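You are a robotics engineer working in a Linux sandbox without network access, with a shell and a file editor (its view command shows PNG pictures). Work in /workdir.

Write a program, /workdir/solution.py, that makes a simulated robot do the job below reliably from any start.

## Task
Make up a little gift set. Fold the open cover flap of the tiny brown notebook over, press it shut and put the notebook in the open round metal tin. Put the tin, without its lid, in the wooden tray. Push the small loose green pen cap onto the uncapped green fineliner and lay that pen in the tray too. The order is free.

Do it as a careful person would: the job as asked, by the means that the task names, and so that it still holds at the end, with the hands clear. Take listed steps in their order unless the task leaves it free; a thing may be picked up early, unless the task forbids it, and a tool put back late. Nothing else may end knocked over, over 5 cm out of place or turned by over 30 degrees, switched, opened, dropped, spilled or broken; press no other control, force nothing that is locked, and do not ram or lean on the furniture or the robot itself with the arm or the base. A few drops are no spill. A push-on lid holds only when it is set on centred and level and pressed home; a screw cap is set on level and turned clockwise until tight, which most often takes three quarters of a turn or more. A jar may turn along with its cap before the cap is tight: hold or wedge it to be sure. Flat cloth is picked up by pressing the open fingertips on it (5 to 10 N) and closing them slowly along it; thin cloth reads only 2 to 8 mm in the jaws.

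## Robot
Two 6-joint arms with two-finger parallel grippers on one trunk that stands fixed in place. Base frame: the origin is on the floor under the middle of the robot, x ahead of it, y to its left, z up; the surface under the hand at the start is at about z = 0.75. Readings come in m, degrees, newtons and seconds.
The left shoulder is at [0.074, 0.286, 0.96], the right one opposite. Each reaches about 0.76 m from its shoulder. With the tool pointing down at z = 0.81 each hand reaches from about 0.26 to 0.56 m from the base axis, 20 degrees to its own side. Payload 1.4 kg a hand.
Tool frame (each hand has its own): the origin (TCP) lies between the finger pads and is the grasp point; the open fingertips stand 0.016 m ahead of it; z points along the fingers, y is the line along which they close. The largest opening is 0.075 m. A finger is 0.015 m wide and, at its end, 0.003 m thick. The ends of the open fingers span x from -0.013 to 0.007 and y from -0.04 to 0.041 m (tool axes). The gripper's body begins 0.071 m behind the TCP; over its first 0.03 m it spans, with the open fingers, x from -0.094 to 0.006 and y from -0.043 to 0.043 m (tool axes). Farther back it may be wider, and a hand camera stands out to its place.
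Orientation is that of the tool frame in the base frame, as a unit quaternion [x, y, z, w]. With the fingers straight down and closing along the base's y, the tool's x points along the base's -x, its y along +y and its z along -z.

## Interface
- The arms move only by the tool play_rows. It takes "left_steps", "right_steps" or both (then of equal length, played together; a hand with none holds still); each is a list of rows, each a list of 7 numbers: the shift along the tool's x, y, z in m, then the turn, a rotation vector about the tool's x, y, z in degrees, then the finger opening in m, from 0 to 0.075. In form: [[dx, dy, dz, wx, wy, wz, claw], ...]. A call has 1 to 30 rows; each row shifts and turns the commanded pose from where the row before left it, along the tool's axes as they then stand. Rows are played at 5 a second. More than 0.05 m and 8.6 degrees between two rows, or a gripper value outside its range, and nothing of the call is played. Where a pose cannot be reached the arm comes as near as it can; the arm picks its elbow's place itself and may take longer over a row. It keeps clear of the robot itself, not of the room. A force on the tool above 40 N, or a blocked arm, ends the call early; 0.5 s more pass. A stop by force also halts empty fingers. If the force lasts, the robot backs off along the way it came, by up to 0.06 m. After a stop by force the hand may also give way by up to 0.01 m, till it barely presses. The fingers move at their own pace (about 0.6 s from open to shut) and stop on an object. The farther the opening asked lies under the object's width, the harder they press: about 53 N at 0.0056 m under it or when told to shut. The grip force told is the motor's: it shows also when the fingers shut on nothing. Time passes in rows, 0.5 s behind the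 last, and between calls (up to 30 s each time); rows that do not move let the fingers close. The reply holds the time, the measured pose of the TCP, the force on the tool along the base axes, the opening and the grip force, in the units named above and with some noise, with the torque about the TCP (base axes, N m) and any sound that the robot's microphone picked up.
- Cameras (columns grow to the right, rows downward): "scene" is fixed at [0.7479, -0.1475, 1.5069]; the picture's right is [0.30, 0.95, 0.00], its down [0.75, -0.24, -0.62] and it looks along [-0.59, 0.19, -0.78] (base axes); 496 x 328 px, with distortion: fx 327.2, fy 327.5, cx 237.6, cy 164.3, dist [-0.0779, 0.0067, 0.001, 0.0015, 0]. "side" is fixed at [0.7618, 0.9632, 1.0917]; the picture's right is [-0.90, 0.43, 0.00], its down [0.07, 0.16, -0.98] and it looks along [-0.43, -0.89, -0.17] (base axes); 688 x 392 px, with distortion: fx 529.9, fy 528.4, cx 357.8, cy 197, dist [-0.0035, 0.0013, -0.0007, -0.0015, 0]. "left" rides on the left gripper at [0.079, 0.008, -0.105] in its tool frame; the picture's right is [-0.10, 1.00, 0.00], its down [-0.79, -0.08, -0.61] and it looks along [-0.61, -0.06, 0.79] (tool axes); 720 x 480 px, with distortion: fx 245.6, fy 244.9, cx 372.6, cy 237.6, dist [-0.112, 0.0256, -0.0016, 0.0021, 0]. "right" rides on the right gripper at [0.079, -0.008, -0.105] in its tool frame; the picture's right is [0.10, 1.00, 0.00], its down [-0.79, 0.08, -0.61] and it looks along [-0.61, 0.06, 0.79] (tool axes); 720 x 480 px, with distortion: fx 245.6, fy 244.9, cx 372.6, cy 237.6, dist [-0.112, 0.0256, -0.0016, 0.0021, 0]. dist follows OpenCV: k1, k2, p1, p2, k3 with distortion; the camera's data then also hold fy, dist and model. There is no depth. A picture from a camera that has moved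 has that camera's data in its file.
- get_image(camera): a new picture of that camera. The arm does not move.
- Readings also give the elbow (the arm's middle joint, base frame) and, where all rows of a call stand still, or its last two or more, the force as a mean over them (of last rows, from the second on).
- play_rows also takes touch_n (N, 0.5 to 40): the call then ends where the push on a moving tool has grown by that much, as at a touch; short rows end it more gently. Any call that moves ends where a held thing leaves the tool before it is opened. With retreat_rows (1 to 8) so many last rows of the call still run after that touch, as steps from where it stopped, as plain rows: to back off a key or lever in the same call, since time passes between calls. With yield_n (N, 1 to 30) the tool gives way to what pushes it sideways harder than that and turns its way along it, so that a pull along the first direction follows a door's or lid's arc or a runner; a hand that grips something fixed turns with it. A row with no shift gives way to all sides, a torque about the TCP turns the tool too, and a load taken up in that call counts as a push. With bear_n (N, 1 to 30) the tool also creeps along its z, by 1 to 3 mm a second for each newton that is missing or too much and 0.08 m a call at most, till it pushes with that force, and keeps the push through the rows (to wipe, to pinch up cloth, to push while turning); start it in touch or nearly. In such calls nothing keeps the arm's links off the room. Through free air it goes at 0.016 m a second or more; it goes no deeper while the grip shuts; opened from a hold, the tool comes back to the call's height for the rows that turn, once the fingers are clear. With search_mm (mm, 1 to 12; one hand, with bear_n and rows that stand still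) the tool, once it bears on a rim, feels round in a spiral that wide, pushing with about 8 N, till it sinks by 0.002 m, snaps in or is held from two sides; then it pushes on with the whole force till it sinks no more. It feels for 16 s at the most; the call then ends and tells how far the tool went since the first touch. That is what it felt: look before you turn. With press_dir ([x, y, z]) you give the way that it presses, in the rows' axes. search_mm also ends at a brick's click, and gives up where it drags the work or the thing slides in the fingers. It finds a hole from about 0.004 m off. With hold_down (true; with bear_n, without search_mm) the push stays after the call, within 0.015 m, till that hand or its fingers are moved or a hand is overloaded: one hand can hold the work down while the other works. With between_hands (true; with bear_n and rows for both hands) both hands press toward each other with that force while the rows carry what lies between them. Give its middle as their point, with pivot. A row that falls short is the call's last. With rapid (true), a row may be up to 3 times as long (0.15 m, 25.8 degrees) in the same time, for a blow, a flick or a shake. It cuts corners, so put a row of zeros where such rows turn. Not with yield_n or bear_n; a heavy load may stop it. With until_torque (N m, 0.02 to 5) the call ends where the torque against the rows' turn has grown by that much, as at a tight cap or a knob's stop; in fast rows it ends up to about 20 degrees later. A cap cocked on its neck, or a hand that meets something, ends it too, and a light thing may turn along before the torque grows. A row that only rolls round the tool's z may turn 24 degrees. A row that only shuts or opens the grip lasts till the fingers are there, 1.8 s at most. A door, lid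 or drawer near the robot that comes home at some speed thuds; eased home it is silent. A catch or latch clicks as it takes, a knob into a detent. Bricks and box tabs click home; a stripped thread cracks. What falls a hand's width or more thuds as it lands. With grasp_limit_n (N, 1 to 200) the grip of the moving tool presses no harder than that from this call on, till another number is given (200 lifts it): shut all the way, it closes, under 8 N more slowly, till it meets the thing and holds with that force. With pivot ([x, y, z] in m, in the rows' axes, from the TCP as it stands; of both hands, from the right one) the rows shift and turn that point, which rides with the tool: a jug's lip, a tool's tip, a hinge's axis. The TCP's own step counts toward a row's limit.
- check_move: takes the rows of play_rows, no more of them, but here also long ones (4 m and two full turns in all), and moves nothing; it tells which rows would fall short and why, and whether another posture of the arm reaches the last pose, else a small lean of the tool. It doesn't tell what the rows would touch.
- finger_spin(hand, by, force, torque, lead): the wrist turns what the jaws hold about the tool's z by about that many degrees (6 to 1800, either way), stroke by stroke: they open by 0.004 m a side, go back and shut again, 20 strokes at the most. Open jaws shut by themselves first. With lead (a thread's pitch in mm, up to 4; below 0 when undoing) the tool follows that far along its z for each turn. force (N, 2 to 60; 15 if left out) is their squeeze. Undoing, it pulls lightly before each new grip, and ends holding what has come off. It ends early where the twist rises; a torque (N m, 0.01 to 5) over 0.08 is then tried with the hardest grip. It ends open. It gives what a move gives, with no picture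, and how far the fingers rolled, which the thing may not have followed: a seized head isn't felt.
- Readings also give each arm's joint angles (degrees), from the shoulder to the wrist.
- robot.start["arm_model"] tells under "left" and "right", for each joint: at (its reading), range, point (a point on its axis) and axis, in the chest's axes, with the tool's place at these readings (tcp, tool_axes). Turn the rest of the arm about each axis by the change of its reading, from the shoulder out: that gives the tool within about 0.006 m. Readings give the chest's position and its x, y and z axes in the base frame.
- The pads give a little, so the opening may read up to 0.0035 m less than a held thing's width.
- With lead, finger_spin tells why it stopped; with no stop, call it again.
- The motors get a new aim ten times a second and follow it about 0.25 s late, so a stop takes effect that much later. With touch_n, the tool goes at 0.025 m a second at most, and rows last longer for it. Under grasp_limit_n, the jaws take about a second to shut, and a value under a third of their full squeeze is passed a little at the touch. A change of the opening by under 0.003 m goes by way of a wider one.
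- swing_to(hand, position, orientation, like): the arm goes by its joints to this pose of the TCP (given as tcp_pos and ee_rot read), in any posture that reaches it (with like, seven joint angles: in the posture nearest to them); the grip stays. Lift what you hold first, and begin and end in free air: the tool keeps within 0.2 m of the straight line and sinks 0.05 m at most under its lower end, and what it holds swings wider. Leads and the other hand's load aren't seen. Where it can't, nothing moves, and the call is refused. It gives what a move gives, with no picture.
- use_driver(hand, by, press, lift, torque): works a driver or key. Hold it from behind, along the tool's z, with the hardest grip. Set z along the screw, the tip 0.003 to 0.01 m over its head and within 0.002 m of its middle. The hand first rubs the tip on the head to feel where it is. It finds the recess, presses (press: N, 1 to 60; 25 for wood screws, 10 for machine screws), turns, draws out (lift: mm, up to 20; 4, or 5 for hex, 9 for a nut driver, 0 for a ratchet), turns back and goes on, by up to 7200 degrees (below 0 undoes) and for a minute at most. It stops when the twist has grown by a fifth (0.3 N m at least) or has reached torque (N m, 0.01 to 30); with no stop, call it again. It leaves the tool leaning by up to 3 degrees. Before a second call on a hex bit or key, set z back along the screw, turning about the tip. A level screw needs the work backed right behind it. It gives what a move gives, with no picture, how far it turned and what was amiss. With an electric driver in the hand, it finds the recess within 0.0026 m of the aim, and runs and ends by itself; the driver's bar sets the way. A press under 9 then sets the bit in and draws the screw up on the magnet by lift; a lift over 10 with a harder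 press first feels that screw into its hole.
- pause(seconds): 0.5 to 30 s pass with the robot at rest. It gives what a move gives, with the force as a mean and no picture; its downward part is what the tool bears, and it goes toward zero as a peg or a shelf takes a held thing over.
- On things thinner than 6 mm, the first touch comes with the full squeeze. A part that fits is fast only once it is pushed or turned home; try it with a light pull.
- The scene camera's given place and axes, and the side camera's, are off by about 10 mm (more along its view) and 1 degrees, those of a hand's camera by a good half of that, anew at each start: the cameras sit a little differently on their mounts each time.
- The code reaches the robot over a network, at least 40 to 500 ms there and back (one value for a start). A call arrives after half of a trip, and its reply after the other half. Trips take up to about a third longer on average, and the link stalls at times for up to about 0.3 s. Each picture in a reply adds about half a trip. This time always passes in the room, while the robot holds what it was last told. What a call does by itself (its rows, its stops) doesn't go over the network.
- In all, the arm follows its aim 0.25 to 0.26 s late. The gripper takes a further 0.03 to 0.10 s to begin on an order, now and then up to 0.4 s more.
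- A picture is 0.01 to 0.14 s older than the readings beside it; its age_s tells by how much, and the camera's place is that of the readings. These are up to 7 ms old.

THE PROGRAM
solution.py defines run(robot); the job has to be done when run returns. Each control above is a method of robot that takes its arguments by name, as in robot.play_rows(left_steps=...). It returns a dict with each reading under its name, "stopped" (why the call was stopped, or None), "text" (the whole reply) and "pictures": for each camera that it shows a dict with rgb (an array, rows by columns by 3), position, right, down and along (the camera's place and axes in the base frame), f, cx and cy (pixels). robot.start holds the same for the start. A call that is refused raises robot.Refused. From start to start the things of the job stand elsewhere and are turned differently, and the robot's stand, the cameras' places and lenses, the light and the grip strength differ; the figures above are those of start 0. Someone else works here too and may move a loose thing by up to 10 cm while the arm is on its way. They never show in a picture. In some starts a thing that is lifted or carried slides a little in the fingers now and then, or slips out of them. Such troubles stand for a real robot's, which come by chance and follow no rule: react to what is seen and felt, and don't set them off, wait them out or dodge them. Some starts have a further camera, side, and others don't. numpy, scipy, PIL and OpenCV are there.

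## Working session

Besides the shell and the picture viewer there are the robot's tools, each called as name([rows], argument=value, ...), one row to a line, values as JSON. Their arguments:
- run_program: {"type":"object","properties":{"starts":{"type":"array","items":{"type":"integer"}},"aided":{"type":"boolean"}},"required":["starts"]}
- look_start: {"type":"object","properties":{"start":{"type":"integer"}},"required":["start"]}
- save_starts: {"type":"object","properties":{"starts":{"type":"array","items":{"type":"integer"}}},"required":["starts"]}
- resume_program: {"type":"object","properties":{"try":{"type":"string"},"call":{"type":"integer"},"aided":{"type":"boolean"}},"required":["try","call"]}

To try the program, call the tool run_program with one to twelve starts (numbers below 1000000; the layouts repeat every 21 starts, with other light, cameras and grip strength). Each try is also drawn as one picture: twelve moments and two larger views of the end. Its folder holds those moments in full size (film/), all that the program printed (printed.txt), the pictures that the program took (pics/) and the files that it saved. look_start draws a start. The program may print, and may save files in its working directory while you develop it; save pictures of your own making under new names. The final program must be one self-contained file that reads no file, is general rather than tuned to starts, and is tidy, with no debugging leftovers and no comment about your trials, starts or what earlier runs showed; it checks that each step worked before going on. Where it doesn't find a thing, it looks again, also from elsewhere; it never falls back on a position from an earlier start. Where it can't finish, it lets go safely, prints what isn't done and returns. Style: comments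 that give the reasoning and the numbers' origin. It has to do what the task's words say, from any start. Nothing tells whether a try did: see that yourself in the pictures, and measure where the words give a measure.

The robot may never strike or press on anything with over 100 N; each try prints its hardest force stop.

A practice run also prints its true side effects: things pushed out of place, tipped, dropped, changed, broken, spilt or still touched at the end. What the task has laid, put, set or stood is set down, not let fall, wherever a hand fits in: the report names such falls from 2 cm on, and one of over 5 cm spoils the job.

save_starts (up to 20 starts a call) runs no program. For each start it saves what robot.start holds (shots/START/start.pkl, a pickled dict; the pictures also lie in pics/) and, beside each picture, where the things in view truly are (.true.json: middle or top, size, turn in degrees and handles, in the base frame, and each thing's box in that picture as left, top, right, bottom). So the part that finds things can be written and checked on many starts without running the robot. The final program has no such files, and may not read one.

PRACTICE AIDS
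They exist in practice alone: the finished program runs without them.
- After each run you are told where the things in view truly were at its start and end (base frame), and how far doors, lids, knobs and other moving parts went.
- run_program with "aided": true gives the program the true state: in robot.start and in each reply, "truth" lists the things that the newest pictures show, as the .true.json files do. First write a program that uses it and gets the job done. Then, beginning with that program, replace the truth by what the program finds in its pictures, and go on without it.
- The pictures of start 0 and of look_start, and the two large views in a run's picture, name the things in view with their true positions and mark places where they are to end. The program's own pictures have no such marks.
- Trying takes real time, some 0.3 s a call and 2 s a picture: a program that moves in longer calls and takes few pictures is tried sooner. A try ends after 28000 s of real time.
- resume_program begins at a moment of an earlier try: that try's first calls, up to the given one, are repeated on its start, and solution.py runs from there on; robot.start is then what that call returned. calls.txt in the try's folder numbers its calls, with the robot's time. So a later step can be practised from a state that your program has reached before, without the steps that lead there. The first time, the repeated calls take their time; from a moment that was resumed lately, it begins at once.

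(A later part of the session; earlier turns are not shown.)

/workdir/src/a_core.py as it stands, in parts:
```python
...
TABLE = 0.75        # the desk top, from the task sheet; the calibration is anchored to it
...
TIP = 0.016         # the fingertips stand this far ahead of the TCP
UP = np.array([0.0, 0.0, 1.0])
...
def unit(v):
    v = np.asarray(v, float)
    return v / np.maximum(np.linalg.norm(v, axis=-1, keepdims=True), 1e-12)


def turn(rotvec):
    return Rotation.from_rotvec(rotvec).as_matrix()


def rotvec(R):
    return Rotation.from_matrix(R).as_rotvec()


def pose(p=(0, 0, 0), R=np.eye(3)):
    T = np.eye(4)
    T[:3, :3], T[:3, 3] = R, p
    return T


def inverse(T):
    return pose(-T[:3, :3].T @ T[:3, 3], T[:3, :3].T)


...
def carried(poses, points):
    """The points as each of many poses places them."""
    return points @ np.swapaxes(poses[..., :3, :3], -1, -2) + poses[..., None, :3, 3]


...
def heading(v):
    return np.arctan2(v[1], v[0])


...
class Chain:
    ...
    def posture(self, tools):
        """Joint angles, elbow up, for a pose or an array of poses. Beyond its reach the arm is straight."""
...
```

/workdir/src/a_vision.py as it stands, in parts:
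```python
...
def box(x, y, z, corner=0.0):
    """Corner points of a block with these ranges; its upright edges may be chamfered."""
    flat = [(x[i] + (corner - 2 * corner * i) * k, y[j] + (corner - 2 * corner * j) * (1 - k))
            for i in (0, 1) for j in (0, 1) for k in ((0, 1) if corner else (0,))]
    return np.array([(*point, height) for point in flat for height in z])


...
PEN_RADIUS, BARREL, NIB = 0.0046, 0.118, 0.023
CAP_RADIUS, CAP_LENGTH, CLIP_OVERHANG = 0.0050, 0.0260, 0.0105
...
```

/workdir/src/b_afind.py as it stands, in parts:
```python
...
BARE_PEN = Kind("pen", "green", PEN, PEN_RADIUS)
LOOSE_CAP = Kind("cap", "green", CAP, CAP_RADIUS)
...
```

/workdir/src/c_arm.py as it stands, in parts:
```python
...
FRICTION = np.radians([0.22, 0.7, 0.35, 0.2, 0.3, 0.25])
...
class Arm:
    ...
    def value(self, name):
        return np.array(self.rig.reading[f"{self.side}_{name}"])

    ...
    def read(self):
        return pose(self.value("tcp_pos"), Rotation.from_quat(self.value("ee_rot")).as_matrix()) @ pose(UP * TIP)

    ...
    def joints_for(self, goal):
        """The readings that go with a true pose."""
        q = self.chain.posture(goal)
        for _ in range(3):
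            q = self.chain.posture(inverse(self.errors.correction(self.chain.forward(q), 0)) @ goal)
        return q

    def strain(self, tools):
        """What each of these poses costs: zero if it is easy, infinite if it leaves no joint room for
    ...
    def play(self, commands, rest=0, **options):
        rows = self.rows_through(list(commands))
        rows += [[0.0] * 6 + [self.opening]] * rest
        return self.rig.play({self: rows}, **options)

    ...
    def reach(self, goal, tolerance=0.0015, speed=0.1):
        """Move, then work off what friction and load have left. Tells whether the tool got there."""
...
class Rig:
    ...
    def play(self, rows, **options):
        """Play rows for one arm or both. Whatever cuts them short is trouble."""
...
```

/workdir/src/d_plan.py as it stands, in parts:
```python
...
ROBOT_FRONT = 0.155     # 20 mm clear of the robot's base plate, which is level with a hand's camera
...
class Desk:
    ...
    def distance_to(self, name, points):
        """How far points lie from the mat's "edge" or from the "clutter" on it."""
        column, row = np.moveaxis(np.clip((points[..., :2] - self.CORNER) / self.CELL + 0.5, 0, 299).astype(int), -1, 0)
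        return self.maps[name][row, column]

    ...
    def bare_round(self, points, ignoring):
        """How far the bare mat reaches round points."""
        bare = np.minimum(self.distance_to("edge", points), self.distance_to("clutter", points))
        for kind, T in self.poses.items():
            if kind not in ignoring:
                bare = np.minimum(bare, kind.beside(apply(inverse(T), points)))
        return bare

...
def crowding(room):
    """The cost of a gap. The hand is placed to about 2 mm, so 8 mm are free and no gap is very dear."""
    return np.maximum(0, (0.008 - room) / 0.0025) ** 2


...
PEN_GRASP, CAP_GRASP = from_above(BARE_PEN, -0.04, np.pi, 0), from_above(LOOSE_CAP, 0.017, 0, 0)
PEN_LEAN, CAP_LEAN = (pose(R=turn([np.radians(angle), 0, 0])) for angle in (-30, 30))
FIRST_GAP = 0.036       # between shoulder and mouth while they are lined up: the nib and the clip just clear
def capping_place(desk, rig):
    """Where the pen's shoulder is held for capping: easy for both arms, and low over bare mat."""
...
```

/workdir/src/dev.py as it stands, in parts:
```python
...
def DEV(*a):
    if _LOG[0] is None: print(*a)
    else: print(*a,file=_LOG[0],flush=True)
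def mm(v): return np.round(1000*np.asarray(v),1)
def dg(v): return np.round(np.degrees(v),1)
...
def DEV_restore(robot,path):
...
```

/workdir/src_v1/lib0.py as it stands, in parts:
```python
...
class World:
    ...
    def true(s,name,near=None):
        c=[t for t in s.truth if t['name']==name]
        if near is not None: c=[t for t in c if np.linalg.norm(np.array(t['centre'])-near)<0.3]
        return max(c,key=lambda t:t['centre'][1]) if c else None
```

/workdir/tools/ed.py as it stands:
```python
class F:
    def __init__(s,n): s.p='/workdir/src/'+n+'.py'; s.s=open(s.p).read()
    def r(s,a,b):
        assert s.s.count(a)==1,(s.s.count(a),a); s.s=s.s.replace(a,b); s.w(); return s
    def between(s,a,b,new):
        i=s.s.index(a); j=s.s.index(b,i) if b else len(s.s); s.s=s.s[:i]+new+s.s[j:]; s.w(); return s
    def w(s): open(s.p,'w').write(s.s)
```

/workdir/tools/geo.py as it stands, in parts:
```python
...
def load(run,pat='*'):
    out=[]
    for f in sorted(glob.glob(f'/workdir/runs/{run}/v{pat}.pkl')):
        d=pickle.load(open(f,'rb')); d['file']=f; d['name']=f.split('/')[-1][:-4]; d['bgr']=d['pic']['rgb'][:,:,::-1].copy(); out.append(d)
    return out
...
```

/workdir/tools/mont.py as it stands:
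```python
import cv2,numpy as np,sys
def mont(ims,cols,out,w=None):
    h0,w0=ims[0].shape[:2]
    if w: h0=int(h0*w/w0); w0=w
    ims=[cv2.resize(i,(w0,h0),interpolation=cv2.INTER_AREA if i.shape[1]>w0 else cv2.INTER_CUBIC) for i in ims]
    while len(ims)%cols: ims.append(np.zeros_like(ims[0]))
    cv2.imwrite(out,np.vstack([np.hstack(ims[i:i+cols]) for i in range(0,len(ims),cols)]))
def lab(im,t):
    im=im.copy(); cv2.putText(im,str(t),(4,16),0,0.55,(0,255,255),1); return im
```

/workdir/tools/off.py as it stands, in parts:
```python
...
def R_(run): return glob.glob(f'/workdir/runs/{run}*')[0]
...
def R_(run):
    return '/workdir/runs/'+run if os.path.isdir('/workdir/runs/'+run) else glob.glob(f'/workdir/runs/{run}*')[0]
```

```bash
cd /workdir && python - <<'E'
import json,glob,collections
c=collections.Counter()
for f in glob.glob('shots/*/pics/*.true.json'):
    for t in json.load(open(f))['things']: c[t['name']]+=1
print(dict(c))
E
python - <<'E'
exec(open('/workdir/tools/ed.py').read())
f=F('a_core')
f.r('''def apply(T, points):''','''def about(point, axis, angles):
    """The move, or an array of moves, that turns about a line."""
    x, y, z = axis
    twist = np.array([[0, -z, y, 0], [z, 0, -x, 0], [-y, x, 0, 0], [0, 0, 0, 0]])
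    twist[:3, 3] = -twist[:3, :3] @ point
    return np.eye(4) + np.multiply.outer(np.sin(angles), twist) + np.multiply.outer(1 - np.cos(angles), twist @ twist)


def apply(T, points):''')
f.r('''        for point, axis, angle in zip(self.points, self.axes, q - self.zero):
            points.append(T[:3, :3] @ point + T[:3, 3])
            axes.append(T[:3, :3] @ axis)
            R = cv2.Rodrigues(axis * angle)[0]
            T = T @ pose(point - R @ point, R)
        return T @ self.tool, np.array(points), np.array(axes)
''','''        for point, axis, angle in zip(self.points, self.axes, q - self.zero):
            points.append(apply(T, point))
            axes.append(T[:3, :3] @ axis)
            T = T @ about(point, axis, angle)
        return T @ self.tool, np.array(points), np.array(axes)

    def tools(self, q):
        """The tool's pose for each of an array of joint angles."""
        T = self.tool
        for joint in range(5, -1, -1):
            T = about(self.points[joint], self.axes[joint], q[..., joint] - self.zero[joint]) @ T
        return T
''')
f.r('''            R = cv2.Rodrigues(axis * angle)[0]
            G = G @ pose(point - R @ point, R)
''','''            G = G @ about(point, axis, angle)
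''')
f=F('c_arm')
f.r('''

class Arm:''','''
# The robot refuses to bring these points of fingers, body, wrist and camera within 0.04 m of the
# plate that its arms stand on. Points and plate were fitted to the answers of check_move.
GUARDED = np.vstack([box((0, 0), (-0.037, 0.037), [-0.015]), box((-0.085, -0.002), (-0.052, 0.052), [-0.075]),
                     box((-0.06, -0.03), (-0.015, 0.015), (-0.14, -0.2)), [[0.03, 0, -0.14], [0.09, 0, -0.14]]])


def gap_to_robot(tools):
    """How much nearer to the plate, or to the posts on it, a hand in each of these poses may come."""
    x, _, z = np.moveaxis(carried(tools, GUARDED), -1, 0)
    return np.minimum(np.hypot(np.maximum(x - 0.135, 0), np.maximum(z - 0.845, 0)), x - 0.05).min(axis=-1) - 0.04


class Arm:''')
f.between('''    def strain(self, tools):''','''    def play(self, commands''','''    def strain(self, tools):
        """What each of these poses costs: zero if it is easy, infinite if it leaves no room for the last
        corrections. The elbow counts as at its end at 30 degrees, 5 mm short of full reach."""
        q = self.chain.posture(pose(-self.errors.base) @ tools) - self.errors.offsets
        low, high = self.chain.limits.T.copy()
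        low[2] = np.radians(30)
        room = np.degrees(np.minimum(q - low, high - q))
        cost, possible = np.full(room.shape[:-1], np.inf), room.min(axis=-1) > 5
        gap = np.minimum(gap_to_robot(self.chain.tools(q[possible])), gap_to_robot(tools[possible]) + 0.015) - self.wariness
        cost[possible] = (np.sum(np.maximum(0, (25 - room[possible]) / 12) ** 2, axis=-1)
                          + np.where(gap > 0.005, np.maximum(0, (0.025 - gap) / 0.005) ** 2, np.inf))
        return cost

    def rows_through(self, commands):
        """Rows that take the command through these poses. They are steps of the TCP in its own axes,
        of at most 0.05 m and 8.6 degrees."""
        rows = []
        for command in commands:
            step = pose(UP * TIP) @ inverse(self.command) @ command @ pose(-UP * TIP)
            shift, angles = step[:3, 3], rotvec(step[:3, :3])
            count = int(max(np.linalg.norm(shift) / 0.049, np.linalg.norm(angles) / np.radians(8.5))) + 1
            rows += [(np.r_[shift @ turn(angles * part / count), np.degrees(angles)] / count).tolist() + [self.opening]
                     for part in range(count)]
            self.command = command
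        return rows

    def path(self, goal, speed):
        """Commands that take the tool along a straight line, bent round the robot itself, each joint led by
        its friction. The tool turns as its joints would turn it, so the wrist never passes the end of its range."""
        q_start, q_end = self.chain.posture(self.read), self.joints_for(goal)
        start, end = self.read, self.chain.tools(q_end)
        sweep = np.abs(q_end - q_start)
        sweep = sweep[0] + abs(np.sum((q_end - q_start)[1:4])) + sweep[4] + sweep[5]
        count = int(max(np.linalg.norm((end - start)[:3, 3]) / (0.2 * speed), sweep / np.radians(7))) + 1    # 0.2 s a row
        commands, q, lead = [], q_start, 0.0
        for share in np.arange(1, count + 1) / count:
            T = pose((start + share * (end - start))[:3, 3], self.chain.tools(q_start + share * (q_end - q_start))[:3, :3])
            wanted = min(0.025 + self.wariness, (1 - share) * gap_to_robot(start) + share * gap_to_robot(end))
            while gap_to_robot(T) < wanted - 0.002:
                T[0, 3] += 0.002
            q, before = self.chain.posture(T), q
            lead = np.clip(lead + 3 * (q - before), -FRICTION, FRICTION)
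            commands.append(self.chain.tools(np.clip(q + lead, *self.chain.limits.T)))
        return commands

''')
f.r('''        self.load, self.grasp = None, None ''','''        self.wariness = 0.0                     # more distance from the robot itself, once a move was refused
        self.load, self.grasp = None, None ''')
f.r('''    def grip(self, opening''','''    def recommand(self):
        """Rows are relative, and one that is cut short leaves the command unknown. This sets it anew."""
        tcp = self.read @ pose(-UP * TIP)
        self.rig.reading = self.rig.robot.swing_to(hand=self.side, position=tcp[:3, 3].tolist(), like=self.value("joint angles").tolist(),
                                                   orientation=Rotation.from_matrix(tcp[:3, :3]).as_quat().tolist())
        self.command = tcp @ pose(UP * TIP)

    def grip(self, opening''')
f=F('d_plan')
f.r('''ROBOT_FRONT = 0.155     # 20 mm clear of the robot's base plate, which is level with a hand's camera
''','')
f.r('''        room[points[..., 0] < ROBOT_FRONT] = -np.inf
''','')
f.between('''def capping_place(desk, rig):''',None,'''def capping_place(desk, rig):
    """Where the pen's shoulder is held for capping: easy for both arms, and low over bare mat."""
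    places = np.array([pose([x, y, TABLE + 0.04], turn(UP * yaw)) for x in np.arange(0.26, 0.5, 0.015)
                       for y in np.arange(-0.2, 0.15, 0.02) for yaw in np.radians(np.arange(180, 271, 5))])
    points = carried(places, np.outer(np.linspace(-BARREL, FIRST_GAP + CAP_LENGTH, 10), [1, 0, 0]))
    cost = crowding(desk.distance_to("edge", points).min(axis=1) / 5)
    cost += 0.3 * crowding(np.maximum(0, desk.bare_round(points, [BARE_PEN, LOOSE_CAP]).min(axis=1) / 2))
    # The cap runs straightest where the left arm's first joint alone moves it: across its reach.
    outward = unit(places[:, :2, 3] - rig.left.chain.shoulder[:2])
    cost += (np.sum(outward * places[:, :2, 0], axis=1) / 0.25) ** 2
    for gap in (FIRST_GAP + 0.02, 0.0, -0.06):     # under the push the commands lead the hands by 60 mm
        cost += desk.cost(rig.right, places @ pose([max(0, -gap), 0, 0]) @ PEN_LEAN @ PEN_GRASP, 0.02, BARE_PEN) / 2
        cost += desk.cost(rig.left, places @ pose([gap, 0, 0]) @ CAP_LEAN @ CAP_GRASP, 0.02, LOOSE_CAP) / 2
    DEV("station cost", cost.min().round(2), mm(places[cost.argmin()][:3, 3]), dg(heading(places[cost.argmin()][:3, 0])))
    return places[cost.argmin()]
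''')
E
cat > /tmp/t4.py <<'E'
exec(open('/workdir/tools/off.py').read())
import time
for run in ('019_start3','019_start11','019_start13'):
    rig,desk=DEV_restore(None,R_(run)+'/ck_tin.pkl')
    for a in rig.arms: a.wariness=0
    t=time.time(); P=capping_place(desk,rig); print(time.time()-t)
    for gap in (0.056,0,-0.06,-0.09):
        L=P@pose([gap,0,0])@CAP_LEAN@CAP_GRASP; R=P@pose([max(0,-gap),0,0])@PEN_LEAN@PEN_GRASP
        print(gap,dg(rig.left.joints_for(L)),mm(gap_to_robot(L)),dg(rig.right.joints_for(R)),mm(gap_to_robot(R)))
E
python /tmp/t4.py; ls /tmp/*.py tools
```

```text
{'tiny notebook cover': 164, 'tiny notebook': 164, 'round tin': 164, 'wooden display tray': 164, 'fineliner pen': 308, 'pen cap': 576, 'eighth tiny notebook leaf': 164, 'tiny notebook charm': 144, 'art brush': 60, 'twelfth tiny sketchbook leaf': 136, 'eleventh tiny sketchbook leaf': 60, 'tiny sketchbook': 120, 'thirteenth tiny sketchbook leaf': 100, 'tiny sketchbook cover': 48, 'cobalt gel pen': 8, 'gel pen': 8, 'drawing card': 8, 'paint dish': 12, 'tenth tiny sketchbook leaf': 20, 'sixth tiny sketchbook leaf': 4}
station cost 0.2 [ 380. -180.  790.] -150.0
0.4089808464050293
0.056 [ 68.8  53.4  75.1  18.5  93.9 -81.1] 28.2 [ 12.   51.7  76.1  59.3  63.1 -25.1] 203.6
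0 [ 62.4  52.   77.8  16.8  90.6 -86.7] 76.6 [ 12.   51.7  76.1  59.3  63.1 -25.1] 203.6
-0.06 [ 55.4  52.1  77.6  17.   87.1 -92.7] 128.6 [  9.2  41.   96.5  51.1  63.6 -28.2] 153.9
-0.09 [ 52.   52.8  76.3  17.8  85.3 -95.7] 154.6 [  7.5  36.4 105.1  48.   64.  -30.1] 129.5
station cost 2.98 [ 425. -200.  790.] -155.0
0.4014298915863037
0.056 [ 64.4  59.5  64.5  25.5  91.2 -88. ] 73.0 [  7.5  61.3  58.8  68.7  62.3 -21.4] 240.3
0 [ 58.3  60.4  62.7  26.5  88.  -93.4] 123.7 [  7.5  61.3  58.8  68.7  62.3 -21.4] 240.3
-0.06 [ 51.9  63.3  56.8  29.9  84.8 -99. ] 178.1 [  5.   48.5  83.9  57.8  62.8 -24.2] 187.6
-0.09 [  48.8   65.8   51.9   32.8   83.3 -101.7] 205.3 [  3.5  43.4  93.7  54.   63.1 -25.9] 161.6
station cost 0.24 [ 365. -200.  790.] -150.0
0.37479114532470703
0.056 [ 70.8  57.7  68.4  27.6  97.5 -84. ] 13.2 [ 10.4  49.1  82.8  59.7  61.2 -25.6] 189.2
0 [ 64.5  55.6  72.5  25.2  94.4 -89.4] 61.6 [ 10.4  49.1  82.8  59.7  61.2 -25.6] 189.2
-0.06 [ 57.7  55.1  73.6  24.6  90.9 -95.4] 113.6 [  7.2  39.2 101.4  52.7  61.9 -29.1] 139.7
-0.09 [ 54.3  55.5  72.8  25.   89.2 -98.3] 139.6 [  5.1  34.9 109.3  50.1  62.4 -31.3] 115.6
/tmp/p5.py
/tmp/t.py
/tmp/t1.py
/tmp/t2.py
/tmp/t3.py
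/tmp/t4.py

tools:
b.sh
ed.py
fit1.py
fit2.py
fv.py
geo.py
lay.py
lg.sh
mont.py
off.py
pv.py
recal.py
sfm.py
summ.py
vw.py
```

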